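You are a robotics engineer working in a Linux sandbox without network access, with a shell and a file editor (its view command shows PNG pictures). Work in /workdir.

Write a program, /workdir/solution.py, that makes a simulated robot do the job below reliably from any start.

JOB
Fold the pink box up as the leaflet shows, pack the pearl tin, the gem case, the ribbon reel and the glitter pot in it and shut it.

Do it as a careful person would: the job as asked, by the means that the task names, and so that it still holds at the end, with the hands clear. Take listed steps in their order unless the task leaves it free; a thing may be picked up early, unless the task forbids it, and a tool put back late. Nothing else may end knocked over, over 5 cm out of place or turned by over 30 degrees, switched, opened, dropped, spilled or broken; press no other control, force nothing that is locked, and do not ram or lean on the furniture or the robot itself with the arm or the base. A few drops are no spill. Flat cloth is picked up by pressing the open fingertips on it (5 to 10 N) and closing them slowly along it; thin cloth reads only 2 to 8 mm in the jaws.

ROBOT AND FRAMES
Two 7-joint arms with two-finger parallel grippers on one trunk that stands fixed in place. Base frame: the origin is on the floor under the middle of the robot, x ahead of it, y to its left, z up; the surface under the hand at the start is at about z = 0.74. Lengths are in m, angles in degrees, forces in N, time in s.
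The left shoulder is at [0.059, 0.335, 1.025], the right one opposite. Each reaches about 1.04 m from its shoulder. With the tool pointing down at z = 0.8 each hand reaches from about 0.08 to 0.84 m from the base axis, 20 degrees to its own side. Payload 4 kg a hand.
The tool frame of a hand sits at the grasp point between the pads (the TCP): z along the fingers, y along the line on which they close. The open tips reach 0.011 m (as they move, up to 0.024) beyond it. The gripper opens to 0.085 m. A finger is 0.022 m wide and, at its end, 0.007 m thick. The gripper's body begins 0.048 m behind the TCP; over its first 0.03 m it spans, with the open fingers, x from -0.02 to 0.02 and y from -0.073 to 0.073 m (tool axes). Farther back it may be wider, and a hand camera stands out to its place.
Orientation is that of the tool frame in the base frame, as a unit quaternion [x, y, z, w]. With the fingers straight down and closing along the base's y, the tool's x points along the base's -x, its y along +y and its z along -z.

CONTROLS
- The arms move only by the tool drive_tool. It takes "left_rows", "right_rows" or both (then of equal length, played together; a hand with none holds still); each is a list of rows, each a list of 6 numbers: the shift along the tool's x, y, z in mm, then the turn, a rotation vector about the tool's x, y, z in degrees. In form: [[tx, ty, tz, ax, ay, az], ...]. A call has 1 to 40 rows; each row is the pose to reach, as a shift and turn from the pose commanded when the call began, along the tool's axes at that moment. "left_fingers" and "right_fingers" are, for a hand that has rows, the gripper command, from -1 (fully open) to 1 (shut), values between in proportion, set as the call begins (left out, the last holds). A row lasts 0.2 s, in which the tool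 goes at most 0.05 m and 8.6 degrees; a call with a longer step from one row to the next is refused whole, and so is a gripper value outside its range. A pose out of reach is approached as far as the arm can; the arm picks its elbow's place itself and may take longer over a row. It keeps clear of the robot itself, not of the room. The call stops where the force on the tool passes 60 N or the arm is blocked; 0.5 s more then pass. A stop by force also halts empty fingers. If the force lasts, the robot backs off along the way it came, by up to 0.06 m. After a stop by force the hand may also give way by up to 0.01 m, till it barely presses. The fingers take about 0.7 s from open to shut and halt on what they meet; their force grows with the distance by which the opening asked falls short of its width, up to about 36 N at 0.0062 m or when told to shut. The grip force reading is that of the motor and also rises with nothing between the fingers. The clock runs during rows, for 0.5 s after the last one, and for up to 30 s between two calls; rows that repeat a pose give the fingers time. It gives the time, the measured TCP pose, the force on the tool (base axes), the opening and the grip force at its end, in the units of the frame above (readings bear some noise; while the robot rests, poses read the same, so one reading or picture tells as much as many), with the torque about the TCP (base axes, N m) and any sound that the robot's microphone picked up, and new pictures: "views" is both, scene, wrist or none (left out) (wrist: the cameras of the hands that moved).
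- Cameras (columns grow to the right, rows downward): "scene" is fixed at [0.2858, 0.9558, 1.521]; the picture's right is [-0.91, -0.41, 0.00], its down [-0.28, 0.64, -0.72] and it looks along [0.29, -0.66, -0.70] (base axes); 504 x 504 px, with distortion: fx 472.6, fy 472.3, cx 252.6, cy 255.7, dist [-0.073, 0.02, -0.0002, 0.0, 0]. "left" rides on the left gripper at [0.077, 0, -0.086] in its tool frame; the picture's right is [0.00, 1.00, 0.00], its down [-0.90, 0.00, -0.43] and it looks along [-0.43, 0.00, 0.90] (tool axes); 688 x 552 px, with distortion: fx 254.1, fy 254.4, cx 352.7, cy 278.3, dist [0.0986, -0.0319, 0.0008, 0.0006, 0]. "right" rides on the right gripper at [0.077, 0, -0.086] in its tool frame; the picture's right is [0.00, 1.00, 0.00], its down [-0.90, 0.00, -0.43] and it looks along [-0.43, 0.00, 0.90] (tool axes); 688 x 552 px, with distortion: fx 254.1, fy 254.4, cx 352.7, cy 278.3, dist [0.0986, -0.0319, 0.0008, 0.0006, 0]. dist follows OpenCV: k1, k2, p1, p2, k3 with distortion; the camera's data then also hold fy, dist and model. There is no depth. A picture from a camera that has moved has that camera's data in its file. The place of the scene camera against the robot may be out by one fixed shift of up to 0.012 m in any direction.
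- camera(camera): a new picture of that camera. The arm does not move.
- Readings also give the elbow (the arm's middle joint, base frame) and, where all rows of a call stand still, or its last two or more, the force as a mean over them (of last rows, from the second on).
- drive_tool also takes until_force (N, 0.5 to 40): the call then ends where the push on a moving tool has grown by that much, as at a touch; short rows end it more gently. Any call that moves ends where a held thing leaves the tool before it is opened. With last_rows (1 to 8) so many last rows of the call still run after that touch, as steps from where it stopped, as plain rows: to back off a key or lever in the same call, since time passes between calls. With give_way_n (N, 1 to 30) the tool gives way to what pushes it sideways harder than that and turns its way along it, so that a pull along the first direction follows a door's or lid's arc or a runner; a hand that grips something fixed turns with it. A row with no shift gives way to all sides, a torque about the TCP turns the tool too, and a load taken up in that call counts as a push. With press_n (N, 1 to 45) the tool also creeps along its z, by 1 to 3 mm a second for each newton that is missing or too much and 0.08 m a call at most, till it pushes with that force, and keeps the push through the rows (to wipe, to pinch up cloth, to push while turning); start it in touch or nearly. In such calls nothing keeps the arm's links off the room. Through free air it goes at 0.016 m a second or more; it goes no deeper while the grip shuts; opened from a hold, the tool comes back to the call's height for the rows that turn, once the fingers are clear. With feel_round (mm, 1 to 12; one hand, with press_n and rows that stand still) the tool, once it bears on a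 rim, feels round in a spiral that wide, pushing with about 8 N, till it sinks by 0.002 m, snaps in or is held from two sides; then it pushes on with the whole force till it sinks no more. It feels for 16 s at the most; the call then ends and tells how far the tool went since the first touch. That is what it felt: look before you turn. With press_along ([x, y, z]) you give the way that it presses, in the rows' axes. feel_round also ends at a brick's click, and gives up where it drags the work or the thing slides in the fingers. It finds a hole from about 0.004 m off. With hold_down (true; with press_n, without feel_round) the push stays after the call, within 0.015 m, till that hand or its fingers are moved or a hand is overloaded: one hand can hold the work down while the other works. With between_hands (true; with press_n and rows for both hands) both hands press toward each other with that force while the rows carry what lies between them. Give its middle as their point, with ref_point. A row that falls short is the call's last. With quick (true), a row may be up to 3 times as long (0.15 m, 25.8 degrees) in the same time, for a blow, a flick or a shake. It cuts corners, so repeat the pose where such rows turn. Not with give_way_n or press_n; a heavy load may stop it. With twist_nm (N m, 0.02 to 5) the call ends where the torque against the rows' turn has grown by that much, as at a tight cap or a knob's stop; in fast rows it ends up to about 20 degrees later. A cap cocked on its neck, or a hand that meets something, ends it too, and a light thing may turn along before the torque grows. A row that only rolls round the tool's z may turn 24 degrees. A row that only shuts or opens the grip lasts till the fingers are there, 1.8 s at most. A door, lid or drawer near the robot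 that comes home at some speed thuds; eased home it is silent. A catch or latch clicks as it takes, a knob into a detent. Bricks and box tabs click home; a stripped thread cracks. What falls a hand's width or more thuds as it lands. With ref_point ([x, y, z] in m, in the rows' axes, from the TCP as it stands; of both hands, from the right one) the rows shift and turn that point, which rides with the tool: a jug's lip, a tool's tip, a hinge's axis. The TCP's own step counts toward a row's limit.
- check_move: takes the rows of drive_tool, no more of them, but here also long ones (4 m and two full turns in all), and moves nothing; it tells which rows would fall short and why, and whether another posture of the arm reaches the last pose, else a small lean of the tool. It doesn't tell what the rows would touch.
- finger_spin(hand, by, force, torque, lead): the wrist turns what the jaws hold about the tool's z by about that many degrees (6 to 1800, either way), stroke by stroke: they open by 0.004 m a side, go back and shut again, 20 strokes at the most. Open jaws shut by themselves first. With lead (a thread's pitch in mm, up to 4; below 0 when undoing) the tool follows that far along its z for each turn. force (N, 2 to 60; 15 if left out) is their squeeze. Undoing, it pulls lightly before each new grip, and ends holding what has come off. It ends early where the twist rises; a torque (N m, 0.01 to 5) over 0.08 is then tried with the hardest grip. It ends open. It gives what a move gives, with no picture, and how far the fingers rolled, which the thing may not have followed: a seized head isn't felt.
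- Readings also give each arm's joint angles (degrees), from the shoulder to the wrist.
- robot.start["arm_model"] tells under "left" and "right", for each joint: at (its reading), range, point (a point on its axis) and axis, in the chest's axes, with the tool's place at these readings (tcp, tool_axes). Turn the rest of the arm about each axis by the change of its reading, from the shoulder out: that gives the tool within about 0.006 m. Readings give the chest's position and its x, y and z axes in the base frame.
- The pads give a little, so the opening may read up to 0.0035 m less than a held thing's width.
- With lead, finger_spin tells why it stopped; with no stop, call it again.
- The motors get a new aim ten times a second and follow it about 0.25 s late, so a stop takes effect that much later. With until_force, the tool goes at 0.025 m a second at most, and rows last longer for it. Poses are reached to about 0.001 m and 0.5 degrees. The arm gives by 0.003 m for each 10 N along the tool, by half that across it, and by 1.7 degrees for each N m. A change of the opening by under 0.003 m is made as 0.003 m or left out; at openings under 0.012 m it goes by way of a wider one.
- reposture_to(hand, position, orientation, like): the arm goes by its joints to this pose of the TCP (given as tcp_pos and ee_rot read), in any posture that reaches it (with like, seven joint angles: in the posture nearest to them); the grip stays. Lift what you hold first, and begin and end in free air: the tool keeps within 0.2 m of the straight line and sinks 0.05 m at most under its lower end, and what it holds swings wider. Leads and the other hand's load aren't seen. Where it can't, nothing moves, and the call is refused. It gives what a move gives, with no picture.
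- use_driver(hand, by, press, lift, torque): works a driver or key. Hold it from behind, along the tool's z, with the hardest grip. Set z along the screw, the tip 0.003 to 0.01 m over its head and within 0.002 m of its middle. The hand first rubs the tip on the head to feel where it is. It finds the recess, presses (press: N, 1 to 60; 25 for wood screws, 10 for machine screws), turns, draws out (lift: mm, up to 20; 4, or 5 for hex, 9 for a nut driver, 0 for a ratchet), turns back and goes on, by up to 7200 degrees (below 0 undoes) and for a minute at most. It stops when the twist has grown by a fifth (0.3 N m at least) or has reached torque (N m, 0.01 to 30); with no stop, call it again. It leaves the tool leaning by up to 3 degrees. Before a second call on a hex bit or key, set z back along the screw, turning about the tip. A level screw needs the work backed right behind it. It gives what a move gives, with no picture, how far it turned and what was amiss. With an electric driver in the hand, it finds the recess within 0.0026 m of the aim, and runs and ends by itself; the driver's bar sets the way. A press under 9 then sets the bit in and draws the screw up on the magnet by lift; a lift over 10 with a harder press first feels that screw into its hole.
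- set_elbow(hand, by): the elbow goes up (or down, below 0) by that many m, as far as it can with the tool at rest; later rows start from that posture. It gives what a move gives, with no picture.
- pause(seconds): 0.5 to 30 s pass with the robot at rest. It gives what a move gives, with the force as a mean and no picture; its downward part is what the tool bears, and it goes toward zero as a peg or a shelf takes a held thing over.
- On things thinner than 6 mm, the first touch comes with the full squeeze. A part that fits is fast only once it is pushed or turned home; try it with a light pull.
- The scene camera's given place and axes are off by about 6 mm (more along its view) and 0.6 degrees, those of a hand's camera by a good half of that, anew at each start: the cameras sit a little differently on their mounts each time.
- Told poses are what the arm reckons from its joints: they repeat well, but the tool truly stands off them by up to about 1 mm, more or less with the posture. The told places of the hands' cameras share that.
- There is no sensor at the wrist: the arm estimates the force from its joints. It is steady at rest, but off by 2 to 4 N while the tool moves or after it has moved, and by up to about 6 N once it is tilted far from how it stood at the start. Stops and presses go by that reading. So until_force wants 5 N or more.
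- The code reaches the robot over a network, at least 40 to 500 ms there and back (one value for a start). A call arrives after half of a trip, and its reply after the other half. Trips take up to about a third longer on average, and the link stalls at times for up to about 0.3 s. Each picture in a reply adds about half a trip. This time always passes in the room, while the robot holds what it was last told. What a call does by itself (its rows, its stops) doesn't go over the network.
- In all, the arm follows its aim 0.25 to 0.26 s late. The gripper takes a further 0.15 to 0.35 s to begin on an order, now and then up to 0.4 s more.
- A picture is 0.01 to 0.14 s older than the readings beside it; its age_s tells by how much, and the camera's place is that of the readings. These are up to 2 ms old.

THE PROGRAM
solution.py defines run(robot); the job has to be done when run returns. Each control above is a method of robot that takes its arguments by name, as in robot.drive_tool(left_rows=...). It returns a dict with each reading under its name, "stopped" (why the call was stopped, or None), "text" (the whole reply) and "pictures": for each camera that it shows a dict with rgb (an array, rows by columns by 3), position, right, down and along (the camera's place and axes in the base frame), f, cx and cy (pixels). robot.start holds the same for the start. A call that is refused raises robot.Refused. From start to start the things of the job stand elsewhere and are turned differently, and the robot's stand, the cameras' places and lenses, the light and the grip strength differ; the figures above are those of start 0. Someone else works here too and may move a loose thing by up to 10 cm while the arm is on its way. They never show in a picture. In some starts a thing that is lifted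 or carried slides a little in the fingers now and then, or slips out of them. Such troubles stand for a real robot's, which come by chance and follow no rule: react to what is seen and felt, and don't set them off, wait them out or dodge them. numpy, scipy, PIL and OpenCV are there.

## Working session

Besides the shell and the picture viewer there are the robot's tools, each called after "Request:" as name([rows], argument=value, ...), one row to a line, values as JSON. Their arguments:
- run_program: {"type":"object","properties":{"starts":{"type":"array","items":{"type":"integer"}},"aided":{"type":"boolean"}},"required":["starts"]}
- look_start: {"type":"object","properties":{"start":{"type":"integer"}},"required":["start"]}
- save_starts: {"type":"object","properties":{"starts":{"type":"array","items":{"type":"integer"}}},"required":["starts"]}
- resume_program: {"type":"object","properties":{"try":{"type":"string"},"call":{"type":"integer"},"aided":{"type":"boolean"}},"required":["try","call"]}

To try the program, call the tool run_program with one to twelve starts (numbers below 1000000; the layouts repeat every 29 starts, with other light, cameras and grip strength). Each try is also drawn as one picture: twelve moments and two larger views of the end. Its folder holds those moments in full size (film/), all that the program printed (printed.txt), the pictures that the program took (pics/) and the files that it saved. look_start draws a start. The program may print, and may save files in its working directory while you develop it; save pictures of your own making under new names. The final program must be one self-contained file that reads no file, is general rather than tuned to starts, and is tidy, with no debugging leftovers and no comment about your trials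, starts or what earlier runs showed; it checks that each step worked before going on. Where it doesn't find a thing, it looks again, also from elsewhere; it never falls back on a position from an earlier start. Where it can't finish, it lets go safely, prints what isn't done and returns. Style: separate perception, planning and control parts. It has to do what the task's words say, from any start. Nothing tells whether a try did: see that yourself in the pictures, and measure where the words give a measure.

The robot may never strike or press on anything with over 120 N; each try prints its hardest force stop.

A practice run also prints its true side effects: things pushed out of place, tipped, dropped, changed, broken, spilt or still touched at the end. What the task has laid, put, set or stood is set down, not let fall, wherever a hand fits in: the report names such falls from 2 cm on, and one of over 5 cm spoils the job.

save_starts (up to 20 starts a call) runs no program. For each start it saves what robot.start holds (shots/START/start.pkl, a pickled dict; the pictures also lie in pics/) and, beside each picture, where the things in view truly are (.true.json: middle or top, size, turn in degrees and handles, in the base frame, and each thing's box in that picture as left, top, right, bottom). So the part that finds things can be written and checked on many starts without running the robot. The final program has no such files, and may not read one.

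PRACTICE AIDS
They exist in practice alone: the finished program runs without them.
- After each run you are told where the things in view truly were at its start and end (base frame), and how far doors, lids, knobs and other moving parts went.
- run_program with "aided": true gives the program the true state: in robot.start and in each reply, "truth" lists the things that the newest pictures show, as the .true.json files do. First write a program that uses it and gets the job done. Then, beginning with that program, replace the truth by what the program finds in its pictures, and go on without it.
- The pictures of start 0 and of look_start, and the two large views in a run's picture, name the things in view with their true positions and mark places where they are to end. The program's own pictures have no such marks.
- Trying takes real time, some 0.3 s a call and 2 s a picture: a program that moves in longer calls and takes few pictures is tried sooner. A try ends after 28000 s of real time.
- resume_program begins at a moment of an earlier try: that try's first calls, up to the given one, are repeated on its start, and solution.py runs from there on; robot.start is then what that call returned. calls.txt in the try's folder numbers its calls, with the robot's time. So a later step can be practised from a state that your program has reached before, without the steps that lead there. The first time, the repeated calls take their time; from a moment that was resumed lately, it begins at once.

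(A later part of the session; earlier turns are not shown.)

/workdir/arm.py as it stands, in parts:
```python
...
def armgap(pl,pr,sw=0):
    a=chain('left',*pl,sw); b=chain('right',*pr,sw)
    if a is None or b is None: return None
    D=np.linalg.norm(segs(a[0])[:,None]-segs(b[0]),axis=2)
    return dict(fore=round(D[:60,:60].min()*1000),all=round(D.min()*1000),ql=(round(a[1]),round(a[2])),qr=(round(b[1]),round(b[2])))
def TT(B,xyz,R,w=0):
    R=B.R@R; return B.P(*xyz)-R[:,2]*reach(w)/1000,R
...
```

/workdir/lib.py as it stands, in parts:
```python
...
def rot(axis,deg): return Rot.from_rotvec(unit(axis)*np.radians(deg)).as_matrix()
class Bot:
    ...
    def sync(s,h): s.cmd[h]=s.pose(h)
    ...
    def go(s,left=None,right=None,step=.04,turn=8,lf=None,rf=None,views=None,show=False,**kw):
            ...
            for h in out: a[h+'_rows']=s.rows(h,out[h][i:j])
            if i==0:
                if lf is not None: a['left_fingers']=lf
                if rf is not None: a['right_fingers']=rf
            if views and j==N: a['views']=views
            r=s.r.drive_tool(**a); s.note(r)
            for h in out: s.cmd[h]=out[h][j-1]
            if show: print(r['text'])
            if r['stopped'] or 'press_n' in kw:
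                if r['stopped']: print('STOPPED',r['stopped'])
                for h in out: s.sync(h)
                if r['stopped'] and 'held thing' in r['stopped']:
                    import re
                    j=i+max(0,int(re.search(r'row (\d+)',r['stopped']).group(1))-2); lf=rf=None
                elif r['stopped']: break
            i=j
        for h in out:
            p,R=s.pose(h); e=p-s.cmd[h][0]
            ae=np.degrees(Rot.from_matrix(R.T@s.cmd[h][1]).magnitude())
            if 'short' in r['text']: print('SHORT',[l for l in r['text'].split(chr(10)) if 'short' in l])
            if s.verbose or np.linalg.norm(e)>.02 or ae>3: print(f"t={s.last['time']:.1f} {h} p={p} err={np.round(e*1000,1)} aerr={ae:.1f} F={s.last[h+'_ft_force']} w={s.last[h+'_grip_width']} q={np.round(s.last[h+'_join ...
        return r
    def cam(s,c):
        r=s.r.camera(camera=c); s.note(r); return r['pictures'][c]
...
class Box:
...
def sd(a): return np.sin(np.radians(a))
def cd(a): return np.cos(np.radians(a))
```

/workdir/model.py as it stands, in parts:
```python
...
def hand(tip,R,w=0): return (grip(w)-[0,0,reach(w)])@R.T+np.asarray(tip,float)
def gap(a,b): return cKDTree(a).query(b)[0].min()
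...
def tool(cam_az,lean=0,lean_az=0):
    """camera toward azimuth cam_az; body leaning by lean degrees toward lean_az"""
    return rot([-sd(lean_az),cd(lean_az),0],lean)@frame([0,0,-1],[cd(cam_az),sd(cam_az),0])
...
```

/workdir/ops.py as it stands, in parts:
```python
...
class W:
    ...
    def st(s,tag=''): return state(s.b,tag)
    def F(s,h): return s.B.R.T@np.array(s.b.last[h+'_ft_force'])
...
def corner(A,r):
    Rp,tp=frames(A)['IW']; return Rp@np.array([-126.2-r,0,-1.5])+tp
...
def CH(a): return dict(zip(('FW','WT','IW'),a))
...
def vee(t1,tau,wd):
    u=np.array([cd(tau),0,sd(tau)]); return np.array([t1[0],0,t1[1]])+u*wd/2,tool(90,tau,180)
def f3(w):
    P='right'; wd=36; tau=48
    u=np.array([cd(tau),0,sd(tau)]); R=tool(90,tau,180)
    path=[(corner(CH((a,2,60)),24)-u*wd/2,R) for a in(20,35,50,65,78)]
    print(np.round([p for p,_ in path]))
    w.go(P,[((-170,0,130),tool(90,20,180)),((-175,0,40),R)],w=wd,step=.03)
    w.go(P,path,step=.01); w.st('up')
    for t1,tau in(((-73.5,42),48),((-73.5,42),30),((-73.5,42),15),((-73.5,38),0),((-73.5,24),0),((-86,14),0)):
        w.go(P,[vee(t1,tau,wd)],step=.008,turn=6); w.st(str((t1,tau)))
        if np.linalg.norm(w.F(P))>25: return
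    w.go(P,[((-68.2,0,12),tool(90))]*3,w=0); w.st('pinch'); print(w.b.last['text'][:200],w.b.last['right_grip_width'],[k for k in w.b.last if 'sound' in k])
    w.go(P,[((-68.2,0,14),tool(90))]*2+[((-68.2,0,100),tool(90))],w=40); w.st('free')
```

```bash
cd /workdir && head -3 runs/028_start9/printed.txt; python - <<'EOF'
s=open('lib.py').read()
s=s.replace("""            if r['stopped'] or 'press_n' in kw:""","""            if 'short' in r['text']:
                print('SHORT',[l for l in r['text'].split(chr(10)) if 'short' in l])
                for h in out: s.sync(h)
            if r['stopped'] or 'press_n' in kw:""")
s=s.replace("            if 'short' in r['text']: print('SHORT',[l for l in r['text'].split(chr(10)) if 'short' in l])\n","")
open('lib.py','w').write(s)
s=open('ops.py').read()
a=s.index("def f3(w)")
s=s[:a]+'''def vee(t1,tau,wd,lam=20,y=5):
    u=np.array([cd(tau),0,sd(tau)]); d=np.array([sd(tau),0,-cd(tau)])
    return np.array([t1[0],y,t1[1]])+u*wd/2-d*11*sd(lam),rot([0,-1,0],tau)@tool(90,lam,270)
def f3(w):
    P='right'; wd=36; tau=48
    u=np.array([cd(tau),0,sd(tau)])
    path=[vee((corner(CH((a,2,60)),24)-u*wd)[[0,2]],tau,wd) for a in(20,35,50,65,78)]
    w.go(P,[vee((-170,110),20,wd),vee((-187,27),tau,wd)],w=wd,step=.03)
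    w.go(P,path,step=.01); w.st('up')
    for t1,tau in(((-73.5,42),48),((-73.5,42),30),((-73.5,42),15),((-73.5,38),0),((-73.5,24),0),((-86,14),0)):
        w.go(P,[vee(t1,tau,wd)],step=.008,turn=6); w.st(str((t1,tau)))
        if np.linalg.norm(w.F(P))>25: return
    w.go(P,[vee((-68.2,12),0,0)]*3,w=0); w.st('pinch'); print(w.b.last['text'][:100],w.b.last['right_grip_width'],[k for k in w.b.last if 'sound' in k])
    w.go(P,[vee((-68.2,14),0,0)]*2+[vee((-68.2,100),0,0)],w=40); w.st('free')
'''
open('ops.py','w').write(s)
EOF
cat > t1.py <<'EOF'
from arm import *
from model import *
from ops import vee,CH
for B in (Box((.463,.178),-5),Box((.47,.27),-10),Box((.47,.05),0)):
  HR=tool(0,27,45); H=TT(B,(42,12,6),HR); Hp=hand((42,12,6),HR)
  for a in (((-170,110),20,36),((-187,27),48,36),((-73.5,42),48,36),((-73.5,24),0,36)):
    tip,R=vee(*a); P=hand(tip,R,36)
    print(a,round(gap(P,Hp)),armgap(H,TT(B,tip,R,36)),round(P[:,2].min()))
EOF
python t1.py
```

```text
[[-140.    0.   31.]
 [-127.    0.   44.]
 [-111.    0.   53.]
((-170, 110), 20, 36) 167 {'fore': 212, 'all': 209, 'ql': (80, 66), 'qr': (103, 24)} 108
((-187, 27), 48, 36) 197 {'fore': 226, 'all': 226, 'ql': (80, 66), 'qr': (108, 47)} 22
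((-73.5, 42), 48, 36) 88 {'fore': 244, 'all': 244, 'ql': (80, 66), 'qr': (108, 42)} 37
((-73.5, 24), 0, 36) 48 {'fore': 258, 'all': 192, 'ql': (80, 66), 'qr': (88, 29)} 24
((-170, 110), 20, 36) 167 {'fore': 119, 'all': 119, 'ql': (77, 71), 'qr': (78, 38)} 108
((-187, 27), 48, 36) 197 {'fore': 106, 'all': 106, 'ql': (77, 71), 'qr': (79, 52)} 22
((-73.5, 42), 48, 36) 88 {'fore': 142, 'all': 142, 'ql': (77, 71), 'qr': (82, 45)} 37
((-73.5, 24), 0, 36) 48 {'fore': 224, 'all': 192, 'ql': (77, 71), 'qr': (68, 38)} 24
((-170, 110), 20, 36) 167 {'fore': 320, 'all': 315, 'ql': (76, 64), 'qr': (127, 8)} 108
((-187, 27), 48, 36) 197 {'fore': 361, 'all': 361, 'ql': (76, 64), 'qr': (139, 54)} 22
((-73.5, 42), 48, 36) 88 {'fore': 345, 'all': 296, 'ql': (76, 64), 'qr': (135, 51)} 37
((-73.5, 24), 0, 36) 48 {'fore': 264, 'all': 192, 'ql': (76, 64), 'qr': (105, 26)} 24
```

Request:
resume_program(try="027_start9", call=75, aided=true)

```text
start 9: the program ran to its end; ended at 320 s after 8 calls; force stops 0; side effects: kit box is still touched; kit box roll is still touched; kit box inner is still touched; picture: runs/029_start9/film.png
truly, at the start (base frame, m): pink box middle [0.382, 0.194, 0.741], turned -94.0 degrees; pearl tin middle [0.371, -0.152, 0.754], turned 153.0 degrees; pink box inside top [0.383, 0.194, 0.743], turned -94.0 degrees; gem case middle [0.296, -0.114, 0.754], turned 153.0 degrees; ribbon reel middle [0.409, -0.078, 0.754], turned 153.0 degrees; glitter pot middle [0.335, -0.039, 0.754], turned 153.0 degrees; pink box back wall middle [0.477, 0.187, 0.741], turned to -0.0 degrees (shut 90.0, open 0.0); pink box left back ear middle [0.484, 0.298, 0.741], turned to 0.0 degrees (shut 90.0, open 0.0); pink box lid middle [0.567, 0.181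, 0.741], turned to 0.0 degrees (shut 90.0, open 0.0); pink box left lid wing middle [0.577, 0.281, 0.741], turned to 0.0 degrees (shut 90.0, open 0.0); pink box left side middle [0.389, 0.304, 0.741], turned to 0.0 degrees (shut 90.0, open 0.0); pink box right back ear middle [0.469, 0.077, 0.741], turned to 0.0 degrees (shut 90.0, open 0.0); pink box right lid wing middle [0.564, 0.081, 0.741], turned to 0.0 degrees (shut 90.0, open 0.0); pink box lid flap middle [0.653, 0.175, 0.741], turned to 0.0 degrees (shut 90.0, open 0.0); pink box right side middle [0.374, 0.083, 0.741], turned to 0.0 degrees (shut 90.0, open 0.0); supplies tray middle [0.353, -0.096, 0.745], turned 153.0 degrees
truly, at the end (base frame, m): pink box middle [0.464, 0.178, 0.741], turned -95.0 degrees; pearl tin middle [0.371, -0.152, 0.754], turned 153.0 degrees; pink box inside top [0.465, 0.178, 0.743], turned -95.0 degrees; gem case middle [0.296, -0.114, 0.754], turned 153.0 degrees; ribbon reel middle [0.409, -0.078, 0.754], turned 153.0 degrees; glitter pot middle [0.335, -0.039, 0.754], turned 153.0 degrees; pink box inner wall middle [0.422, 0.182, 0.794], turned to 76.9 degrees (shut 90.0, open 0.0); pink box wall top middle [0.397, 0.184, 0.793], turned to 13.1 degrees (shut 90.0, open 0.0); pink box front wall middle [0.394, 0.184, 0.766], turned to 94.4 degrees (shut 90.0, open 0.0); pink box back wall middle [0.559, 0.17, 0.741], turned to 0.4 degrees (shut 90.0, open 0.0); pink box right front ear middle [0.403, 0.118, 0.77], turned to 116.3 degrees (shut 90.0, open 0.0); pink box left front ear middle [0.416, 0.249, 0.77], turned to 120.7 degrees (shut 90.0, open 0.0); pink box left back ear middle [0.566, 0.261, 0.765], turned to -1.2 degrees (shut 90.0, open 0.0); pink box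 left side middle [0.471, 0.269, 0.765], turned to 79.5 degrees (shut 90.0, open 0.0); pink box right side middle [0.456, 0.088, 0.765], turned to 79.6 degrees (shut 90.0, open 0.0); pink box right back ear middle [0.551, 0.08, 0.765], turned to 0.0 degrees (shut 90.0, open 0.0)
truly, parts that move: pink box back wall turns from 90 (shut) to 0 (open) degrees: -0 at the start, -0 to 0.4 on the way, 0.4 at the end; pink box left back ear turns from 90 (shut) to 0 (open) degrees: 0 at the start, -1.2 to 0 on the way, -1.2 at the end; pink box lid turns from 90 (shut) to 0 (open) degrees: 0 at the start, -0.4 to 0 on the way, -0.4 at the end; pink box left lid wing turns from 90 (shut) to 0 (open) degrees: 0 at the start, 0 to 0 on the way, 0 at the end; pink box left side turns from 90 (shut) to 0 (open) degrees: 0 at the start, 0 to 80.7 on the way, 79.5 at the end; pink box right back ear turns from 90 (shut) to 0 (open) degrees: 0 at the start, 0 to 0 on the way, 0 at the end; pink box right lid wing turns from 90 (shut) to 0 (open) degrees: 0 at the start, 0 to 0 on the way, 0 at the end; pink box lid flap turns from 90 (shut) to 0 (open) degrees: 0 at the start, 0 to 0 on the way, 0 at the end
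## up FW=69 LS=81 RS=79 WT=4 IW=65 LFE=90 RFE=94 LBE=-1 ([0.463, 0.178], -5.0, 0) F [-1  3 35] [-6 -1  5]
## ((-73.5, 42), 48) FW=90 LS=81 RS=79 WT=3 IW=54 LFE=90 RFE=94 LBE=-1 ([0.464, 0.178], -5.0, 0) F [-1  3 35] [-3  3  2]
## ((-73.5, 42), 30) FW=93 LS=80 RS=78 WT=5 IW=67 LFE=106 RFE=103 LBE=-1 ([0.464, 0.178], -5.0, 0) F [-1  3 35] [-3  2  3]
## ((-73.5, 42), 15) FW=94 LS=79 RS=78 WT=8 IW=78 LFE=119 RFE=113 LBE=-1 ([0.464, 0.178], -5.0, 0) F [-1  3 34] [-6  0  6]
## ((-73.5, 38), 0) FW=95 LS=78 RS=79 WT=9 IW=79 LFE=120 RFE=115 LBE=-1 ([0.464, 0.178], -5.0, 0) F [-1  3 34] [-2 -5 20]
t=319.7 right p=[0.41   0.1822 0.8166] err=[ 2.5  2.4 27.3] aerr=1.4 F=[-5.0, -11.8, 40.5] w=0.0432 q=[ 24  56 -48  87  48  38  -2]
## ((-73.5, 24), 0) FW=94 LS=79 RS=79 WT=13 IW=77 LFE=121 RFE=116 LBE=-1 ([0.464, 0.178], -5.0, 0) F [ 0  3 34] [ -5 -12  40]
```

```bash
cd /workdir && python - <<'EOF'
s=open('ops.py').read()
a=s.index("    for t1,tau in(((-73.5,42),48)")
s=s[:a]+'''    for x,z,tau in((-51,70,46),(-46.5,61,35),(-45.5,52,32),(-45.5,44,32),(-46,36,28),(-49,27,18),(-55,20,8),(-62,16,0)):
        w.go(P,[vee((x-wd*cd(tau),z-wd*sd(tau)),tau,wd)],step=.008,turn=6); w.st(str((x,z)))
        if np.linalg.norm(w.F(P))>25: return
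    w.go(P,[vee((-68.2,12),0,0)]*3,w=0); w.st('pinch'); print(w.b.last['text'][:100],w.b.last['right_grip_width'],[k for k in w.b.last if 'sound' in k])
    w.go(P,[vee((-68.2,14),0,0)]*2+[vee((-68.2,100),0,0)],w=40); w.st('free')
'''
open('ops.py','w').write(s)
EOF
```

```text
(no output)
```

Request:
resume_program(try="027_start9", call=75, aided=true)

```text
start 9: the program ran to its end; ended at 321 s after 10 calls; force stops 0; side effects: kit box is still touched; kit box inner is still touched; picture: runs/030_start9/film.png
truly, at the start (base frame, m): pink box middle [0.382, 0.194, 0.741], turned -94.0 degrees; pearl tin middle [0.371, -0.152, 0.754], turned 153.0 degrees; pink box inside top [0.383, 0.194, 0.743], turned -94.0 degrees; gem case middle [0.296, -0.114, 0.754], turned 153.0 degrees; ribbon reel middle [0.409, -0.078, 0.754], turned 153.0 degrees; glitter pot middle [0.335, -0.039, 0.754], turned 153.0 degrees; pink box back wall middle [0.477, 0.187, 0.741], turned to -0.0 degrees (shut 90.0, open 0.0); pink box left back ear middle [0.484, 0.298, 0.741], turned to 0.0 degrees (shut 90.0, open 0.0); pink box lid middle [0.567, 0.181, 0.741], turned to 0.0 degrees (shut 90.0, open 0.0); pink box left lid wing middle [0.577, 0.281, 0.741], turned to 0.0 degrees (shut 90.0, open 0.0); pink box left side middle [0.389, 0.304, 0.741], turned to 0.0 degrees (shut 90.0, open 0.0); pink box right back ear middle [0.469, 0.077, 0.741], turned to 0.0 degrees (shut 90.0, open 0.0); pink box right lid wing middle [0.564, 0.081, 0.741], turned to 0.0 degrees (shut 90.0, open 0.0); pink box lid flap middle [0.653, 0.175, 0.741], turned to 0.0 degrees (shut 90.0, open 0.0); pink box right side middle [0.374, 0.083, 0.741], turned to 0.0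 degrees (shut 90.0, open 0.0); supplies tray middle [0.353, -0.096, 0.745], turned 153.0 degrees
truly, at the end (base frame, m): pink box middle [0.464, 0.178, 0.741], turned -95.0 degrees; pearl tin middle [0.371, -0.152, 0.754], turned 153.0 degrees; pink box inside top [0.465, 0.178, 0.743], turned -95.0 degrees; gem case middle [0.296, -0.114, 0.754], turned 153.0 degrees; ribbon reel middle [0.409, -0.078, 0.754], turned 153.0 degrees; glitter pot middle [0.335, -0.039, 0.754], turned 153.0 degrees; pink box wall top middle [0.395, 0.184, 0.793], turned to 11.8 degrees (shut 90.0, open 0.0); pink box inner wall middle [0.419, 0.182, 0.792], turned to 86.0 degrees (shut 90.0, open 0.0); pink box front wall middle [0.393, 0.184, 0.766], turned to 92.2 degrees (shut 90.0, open 0.0); pink box back wall middle [0.559, 0.17, 0.741], turned to 0.4 degrees (shut 90.0, open 0.0); pink box left front ear middle [0.408, 0.245, 0.769], turned to 104.0 degrees (shut 90.0, open 0.0); pink box right front ear middle [0.396, 0.122, 0.77], turned to 101.5 degrees (shut 90.0, open 0.0); pink box left back ear middle [0.566, 0.261, 0.765], turned to -1.2 degrees (shut 90.0, open 0.0); pink box left side middle [0.471, 0.268, 0.765], turned to 81.4 degrees (shut 90.0, open 0.0); pink box right back ear middle [0.551, 0.08, 0.765], turned to 0.0 degrees (shut 90.0, open 0.0); pink box right side middle [0.456, 0.088, 0.765], turned to 80.9 degrees (shut 90.0, open 0.0)
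truly, parts that move: pink box back wall turns from 90 (shut) to 0 (open) degrees: -0 at the start, -0 to 0.4 on the way, 0.4 at the end; pink box left back ear turns from 90 (shut) to 0 (open) degrees: 0 at the start, -1.2 to 0 on the way, -1.2 at the end; pink box lid turns from 90 (shut) to 0 (open) degrees: 0 at the start, -0.4 to 0 on the way, -0.4 at the end; pink box left lid wing turns from 90 (shut) to 0 (open) degrees: 0 at the start, 0 to 0 on the way, 0 at the end; pink box left side turns from 90 (shut) to 0 (open) degrees: 0 at the start, 0 to 81.4 on the way, 81.4 at the end; pink box right back ear turns from 90 (shut) to 0 (open) degrees: 0 at the start, 0 to 0 on the way, 0 at the end; pink box right lid wing turns from 90 (shut) to 0 (open) degrees: 0 at the start, 0 to 0 on the way, 0 at the end; pink box lid flap turns from 90 (shut) to 0 (open) degrees: 0 at the start, 0 to 0 on the way, 0 at the end
## up FW=69 LS=81 RS=79 WT=4 IW=65 LFE=90 RFE=94 LBE=-1 ([0.463, 0.178], -5.0, 0) F [-1  3 35] [-4  1  4]
## (-51, 70) FW=86 LS=81 RS=79 WT=3 IW=56 LFE=90 RFE=94 LBE=-1 ([0.463, 0.178], -5.0, 0) F [-1  3 35] [-4  3  1]
## (-46.5, 61) FW=90 LS=81 RS=79 WT=4 IW=66 LFE=90 RFE=94 LBE=-1 ([0.464, 0.178], -5.0, 0) F [-1  3 35] [-1  0  4]
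## (-45.5, 52) FW=92 LS=80 RS=78 WT=6 IW=78 LFE=100 RFE=98 LBE=-1 ([0.464, 0.178], -5.0, 0) F [-1  3 35] [-1  1  7]
## (-45.5, 44) FW=92 LS=80 RS=79 WT=8 IW=82 LFE=104 RFE=101 LBE=-1 ([0.464, 0.178], -5.0, 0) F [-1  3 34] [-4  0 14]
STOPPED stopped in row 1 (right hand): the held thing left the tool; the commanded pose is now the measured one
## (-46, 36) FW=92 LS=80 RS=80 WT=10 IW=84 LFE=104 RFE=102 LBE=-1 ([0.464, 0.178], -5.0, 0) F [ 0  3 34] [-7 -2 24]
t=320.7 right p=[0.3921 0.1856 0.8086] err=[ 3.   4.3 23.1] aerr=2.4 F=[-3.6, -4.3, 32.1] w=0.0395 q=[ 46  46 -25 100  76  26 -38]
## (-49, 27) FW=92 LS=81 RS=80 WT=12 IW=85 LFE=104 RFE=102 LBE=-1 ([0.464, 0.178], -5.0, 0) F [ 0  3 33] [-4 -4 32]
```

```bash
cd /workdir; ls; cat lib.py; cat model.py
```

```text
__pycache__
arm.py
cam.py
lib.py
model.py
ops.py
pics
runs
shots
solution.py
start0
summ.py
t1.py
tmp
import numpy as np
from scipy.spatial.transform import Rotation as Rot, Slerp
np.set_printoptions(precision=4,suppress=True,linewidth=160)
def unit(v):
    v=np.asarray(v,float); return v/np.linalg.norm(v)
def frame(z,x):
    z=unit(z); x=np.asarray(x,float); x=unit(x-z*(x@z))
    return np.column_stack([x,np.cross(z,x),z])
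def rot(axis,deg): return Rot.from_rotvec(unit(axis)*np.radians(deg)).as_matrix()
class Bot:
    def __init__(s,robot):
        s.r=robot; s.last=robot.start; s.cmd={}
        s.truth={}; s.verbose=False
        for h in('left','right'): s.sync(h)
        s.note(robot.start)
    def note(s,r):
        m=dict(s.last); m.update(r); s.last=m
        t=r.get('truth')
        if t:
            s.rawtruth=t
    def pose(s,h):
        return np.array(s.last[h+'_tcp_pos'],float),Rot.from_quat(s.last[h+'_ee_rot']).as_matrix()
    def sync(s,h): s.cmd[h]=s.pose(h)
    def interp(s,a,b,n):
        rv=Rot.from_matrix(b[1]@a[1].T).as_rotvec()
        return [(a[0]+(b[0]-a[0])*t,Rot.from_rotvec(rv*t).as_matrix()@a[1]) for t in np.arange(1,n+1)/n]
    def nsteps(s,a,b,step,turn):
        ang=np.degrees(Rot.from_matrix(b[1]@a[1].T).magnitude())
        return max(1,int(np.ceil(max(np.linalg.norm(b[0]-a[0])/step,ang/turn)-1e-9)))
    def rows(s,h,poses):
        p0,R0=s.cmd[h]
        return [[float(v) for v in np.r_[R0.T@(p-p0)*1000,Rot.from_matrix(R0.T@R).as_rotvec(degrees=True)]] for p,R in poses]
    def go(s,left=None,right=None,step=.04,turn=8,lf=None,rf=None,views=None,show=False,**kw):
        paths={h:(v if isinstance(v,list) else [v]) for h,v in(('left',left),('right',right)) if v is not None}
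        n=max(len(v) for v in paths.values())
        for v in paths.values(): v+= [v[-1]]*(n-len(v))
        out={h:[] for h in paths}; cur={h:s.cmd[h] for h in paths}
        for i in range(n):
            k=max(s.nsteps(cur[h],paths[h][i],step,turn) for h in paths)
            for h in paths:
                out[h]+=s.interp(cur[h],paths[h][i],k); cur[h]=paths[h][i]
        N=len(next(iter(out.values()))); i=0
        while i<N:
            j=min(N,i+40)
            for h in out:
                for q in range(i,j):
                    if np.degrees(Rot.from_matrix(s.cmd[h][1].T@out[h][q][1]).magnitude())>170: j=q;break
            a=dict(kw)
            for h in out: a[h+'_rows']=s.rows(h,out[h][i:j])
            if i==0:
                if lf is not None: a['left_fingers']=lf
                if rf is not None: a['right_fingers']=rf
            if views and j==N: a['views']=views
            r=s.r.drive_tool(**a); s.note(r)
            for h in out: s.cmd[h]=out[h][j-1]
            if show: print(r['text'])
            if 'short' in r['text']:
                print('SHORT',[l for l in r['text'].split(chr(10)) if 'short' in l])
                for h in out: s.sync(h)
            if r['stopped'] or 'press_n' in kw:
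                if r['stopped']: print('STOPPED',r['stopped'])
                for h in out: s.sync(h)
                if r['stopped'] and 'held thing' in r['stopped']:
                    import re
                    j=i+max(0,int(re.search(r'row (\d+)',r['stopped']).group(1))-2); lf=rf=None
                elif r['stopped']: break
            i=j
        for h in out:
            p,R=s.pose(h); e=p-s.cmd[h][0]
            ae=np.degrees(Rot.from_matrix(R.T@s.cmd[h][1]).magnitude())
            if s.verbose or np.linalg.norm(e)>.02 or ae>3: print(f"t={s.last['time']:.1f} {h} p={p} err={np.round(e*1000,1)} aerr={ae:.1f} F={s.last[h+'_ft_force']} w={s.last[h+'_grip_width']} q={np.round(s.last[h+'_joint angles']).astype(int)}")
        return r
    def cam(s,c):
        r=s.r.camera(camera=c); s.note(r); return r['pictures'][c]
CAM_P=np.array([.077,0,-.086]); 
def cam_pose(pos,along,down):
    """tool pose such that the hand camera stands at pos and looks along"""
    C=frame(along,down)  # x=down, y=?, z=along
    T=frame([-.43,0,.903],[-.903,0,-.43])
    R=C@T.T
    return np.asarray(pos)-R@CAM_P,R
DOWN=frame([0,0,-1],[-1,0,0])
SHORT={'front wall':'FW','left side':'LS','right side':'RS','back wall':'BW','wall top':'WT','inner wall':'IW','left front ear':'LFE','right front ear':'RFE','left back ear':'LBE','right back ear':'RBE','lid':'LID','left lid wing':'LW','right lid wing':'RW','lid flap':'FL'}
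def state(b,tag=''):
    T={t['name']:t for t in b.last.get('truth',[])}
    s=' '.join(f"{v}={T['pink box '+k]['now']:.0f}" for k,v in SHORT.items() if 'pink box '+k in T and abs(T['pink box '+k]['now'])>.5)
    x=T.get('pink box')
    print('##',tag,s,(x['centre'][:2],x['yaw']+90,x['tilt']) if x else None,'F',*[np.round(b.last[h+'_ft_force']).astype(int) for h in ('left','right')])
    return T
class Box:
    def __init__(s,c,deg):
        s.o=np.array([c[0],c[1],.74]); s.R=rot([0,0,1],deg); s.deg=deg
    def P(s,x,y,z): return s.o+s.R@np.array([x,y,z])/1000
    def V(s,*v): return s.R@np.array(v,float)
    def tip(s,xyz,z,x,L=.024):
        R=s.R@frame(z,x); return s.P(*xyz)-R[:,2]*L,R
    def loc(s,p): return s.R.T@(np.asarray(p)-s.o)*1000
def truebox(b):
    x=[t for t in b.last['truth'] if t['name']=='pink box'][0]
    return Box(x['centre'],x['yaw']+90)
def sd(a): return np.sin(np.radians(a))
def cd(a): return np.cos(np.radians(a))
"""offline geometry: box panels and gripper, mm, box frame"""
import numpy as np, cv2
from scipy.spatial import cKDTree, ConvexHull
from lib import rot,frame,unit,sd,cd
def mir(p): return p+[(x,-y) for x,y in p[::-1]]
SIDE=[(-68.2,86.5),(68.2,86.5),(68.2,135),(-68.2,135)]
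FE=[(-68.2,89.3),(-68.2,133.3),(-106.5,133.3),(-126.5,123.5),(-126.5,89.3)]
BE=[(68.2,89.3),(122.3,89.3),(122.3,123.5),(104,133.3),(68.2,133.3)]
WING=[(126,82),(245.5,82),(231,122),(170,122),(150,112),(139,104),(132,97),(127.5,89)]
def fl(p): return [(x,-y) for x,y in p[::-1]]
# name: parent, hinge point, axis, outline
PAN={'base':(None,None,None,mir([(-71.5,86.5),(71.5,86.5)])),
 'LS':('base',(0,86.5),(1,0,0),SIDE),'RS':('base',(0,-86.5),(-1,0,0),fl(SIDE)),
 'LFE':('LS',(-68.2,0),(0,1,0),FE),'RFE':('RS',(-68.2,0),(0,1,0),fl(FE)),
 'LBE':('LS',(68.2,0),(0,-1,0),BE),'RBE':('RS',(68.2,0),(0,-1,0),fl(BE)),
 'FW':('base',(-71.5,0),(0,1,0),mir([(-119.6,87.3),(-71.5,87.3)])),
 'WT':('FW',(-119.6,0),(0,1,0),mir([(-126.2,84),(-119.6,84)])),
 'IW':('WT',(-126.2,0),(0,1,0),mir([(-171.5,29.5),(-174.3,31.5),(-174.3,63.5),(-171.5,65.5),(-171.5,81),(-126.2,84)])),
 'BW':('base',(71.5,0),(0,-1,0),mir([(71.5,87.3),(119.5,87.3)])),
 'LID':('BW',(119.5,0),(0,-1,0),mir([(119.5,83),(252.7,83)])),
 'LW':('LID',(0,82),(1,0,0),WING),'RW':('LID',(0,-82),(-1,0,0),fl(WING)),
 'FL':('LID',(252.7,0),(0,-1,0),mir([(252.7,77),(292,65)]))}
def frames(A):
    F={'base':(np.eye(3),np.array([0,0,1.5]))}
    for n,(par,h,ax,_) in PAN.items():
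        if par is None: continue
        Rp,tp=F[par]; R=rot(ax,A.get(n,0)); h=np.array([*h,0.])
        F[n]=(Rp@R,Rp@(h-R@h)+tp)
    return F
def polydist(P,poly):
    a=np.array(poly,float); b=np.roll(a,-1,0); d=b-a
    t=np.clip(((P[:,None]-a)*d).sum(2)/(d*d).sum(1),0,1)
    D=np.linalg.norm(P[:,None]-a-t[...,None]*d,axis=2).min(1)
    c=((a[:,1]>P[:,None,1])!=(b[:,1]>P[:,None,1]))&(P[:,None,0]<a[:,0]+(P[:,None,1]-a[:,1])*d[:,0]/np.where(d[:,1]==0,1,d[:,1]))
    return np.where(c.sum(1)%2==1,-D,D)
def pandist(pts,A,names=None):
    F=frames(A); out={}
    for n in names or PAN:
        R,t=F[n]; q=(pts-t)@R
        a=polydist(q[:,:2],PAN[n][3]); z=np.abs(q[:,2])-1.5
        out[n]=float((np.hypot(np.maximum(a,0),np.maximum(z,0))+np.minimum(np.maximum(a,z),0)).min())
    return out
def reach(w): return -32.9+np.sqrt(57.15**2-(w/2-5.7)**2)
def hullpts(V,s):
    V=np.array(V,float); out=[]
    for tri in ConvexHull(V).simplices:
        a,b,c=V[tri]; n=int(max(np.linalg.norm(a-b),np.linalg.norm(a-c),np.linalg.norm(b-c))/s)+1
        for i in range(n+1):
            for j in range(n+1-i): out.append(a+(b-a)*i/n+(c-a)*j/n)
    out=np.array(out); _,i=np.unique(np.round(out/s*1.5),axis=0,return_index=True)
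    return np.vstack([out[i],V])
def bx(x,y,z): return [(a,b,c) for a in x for b in y for c in z]
_c={}
def grip(w):
    w=round(w)
    if w in _c: return _c[w]
    r=reach(w); h=w/2-(1 if w==0 else 0); P=[]
    P.append(hullpts(bx((-11,11),(h,h+6.3),(r-37.5,r)),2))
    P.append(hullpts([(s*x,h+y,r-d) for s in(-1,1) for x,y,d in((7,6.3,6.5),(7,10.5,6.5),(7,13,12),(7,13,42),(7,6.3,42))],2))
    P.append(hullpts([(s*x,h+y,r-d) for s in(-1,1) for x,y,d in((13.5,14,41),(13.5,33,48),(13.5,33,56),(13.5,22,58),(13.5,1,50),(13.5,1,41))],2))
    t=w/85; a=np.array([h+27,r-53]); b=np.array([58+9*t,-68-24*t])
    P.append(hullpts([(x,p[0]+6*cd(k),p[1]+6*sd(k)) for x in(-17,17) for p in(a,b) for k in range(0,360,45)],4))
    P.append(hullpts([(x,p[0]+6*cd(k),p[1]+6*sd(k)) for x in(-19.5,19.5) for p in((h+7,r-46),(12.7,-80)) for k in range(0,360,45)],4))
    P=np.vstack(P); P=np.vstack([P,P*[1,-1,1]])
    O=[hullpts(bx((-20,20),(-20,20),(-48,-60))+bx((-20,20),(-43,43),(-75,-100)),6),
       hullpts([(38*cd(k),38*sd(k),z) for k in range(0,360,30) for z in(-90,-165)],8),
       hullpts([(46*cd(k),46*sd(k),z) for k in range(0,360,30) for z in(-165,-340)],12),
       hullpts(bx((-53,-28),(-19,19),(-105,-146)),6),
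       hullpts(bx((60,100),(-20,20),(-78,-118)),6),
       hullpts(bx((40,82),(-45,45),(-160,-205)),8)]
    _c[w]=np.vstack([P]+O); return _c[w]
def hand(tip,R,w=0): return (grip(w)-[0,0,reach(w)])@R.T+np.asarray(tip,float)
def gap(a,b): return cKDTree(a).query(b)[0].min()
def near(pts,A,lim=8):
    low=pts[pts[:,2]<260]
    d={k:round(v,1) for k,v in pandist(low,A).items() if v<lim}
    if pts[:,2].min()<lim: d['table']=round(pts[:,2].min(),1)
    return d
def draw(A,hands,size=420,sc=.85,c=(30,0,110)):
    F=frames(A); ims=[]
    for ex,ey in(((1,0,0),(0,0,-1)),((0,-1,0),(0,0,-1)),((1,0,0),(0,-1,0))):
        im=np.full((size,size,3),255,np.uint8); M=np.array([ex,ey],float)*sc
        f=lambda p:np.round((p-c)@M.T+size/2).astype(np.int32)
        for H,col in zip(hands,((0,0,255),(0,150,0))):
            u=f(H); u=u[((u>=0)&(u<size)).all(1)]; im[u[:,1],u[:,0]]=col
        for n in PAN:
            R,t=F[n]; cv2.polylines(im,[f(np.c_[PAN[n][3],np.zeros(len(PAN[n][3]))]@R.T+t)],True,(255,0,80),1)
        ims.append(im)
    return np.hstack(ims)
def tool(cam_az,lean=0,lean_az=0):
    """camera toward azimuth cam_az; body leaning by lean degrees toward lean_az"""
    return rot([-sd(lean_az),cd(lean_az),0],lean)@frame([0,0,-1],[cd(cam_az),sd(cam_az),0])
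def touch(A,name,uv,R,w=0,side=-1):
    """tip place so that the hand just touches the panel's outer face, tip centre over flat point uv"""
    Rp,tp=frames(A)[name]; n=Rp[:,2]*side
    tip=Rp@np.array([*uv,0])+tp
    q=(hand(tip,R,w)-tp)@Rp; ins=polydist(q[:,:2],PAN[name][3])<=0
    if not ins.any(): return tip
    return tip+n*(1.5-(q[ins,2]*side).min())

def slide(A,name,p,u,R,w=0,far=60):
    """least shift of the tip from p along u that keeps the hand on the outer side of the panel"""
    Rp,tp=frames(A)[name]; H=hand(p,R,w); H=H[np.linalg.norm(H-p,axis=1)<130]
    q=(H-tp)@Rp; v=np.asarray(u)@Rp
    d=(-1.5-q[:,2])/v[2]; hit=q[:,:2]+d[:,None]*v[:2]
    ok=(polydist(hit,PAN[name][3])<=0)&(d<far)
    return p+np.asarray(u)*d[ok].max()
```

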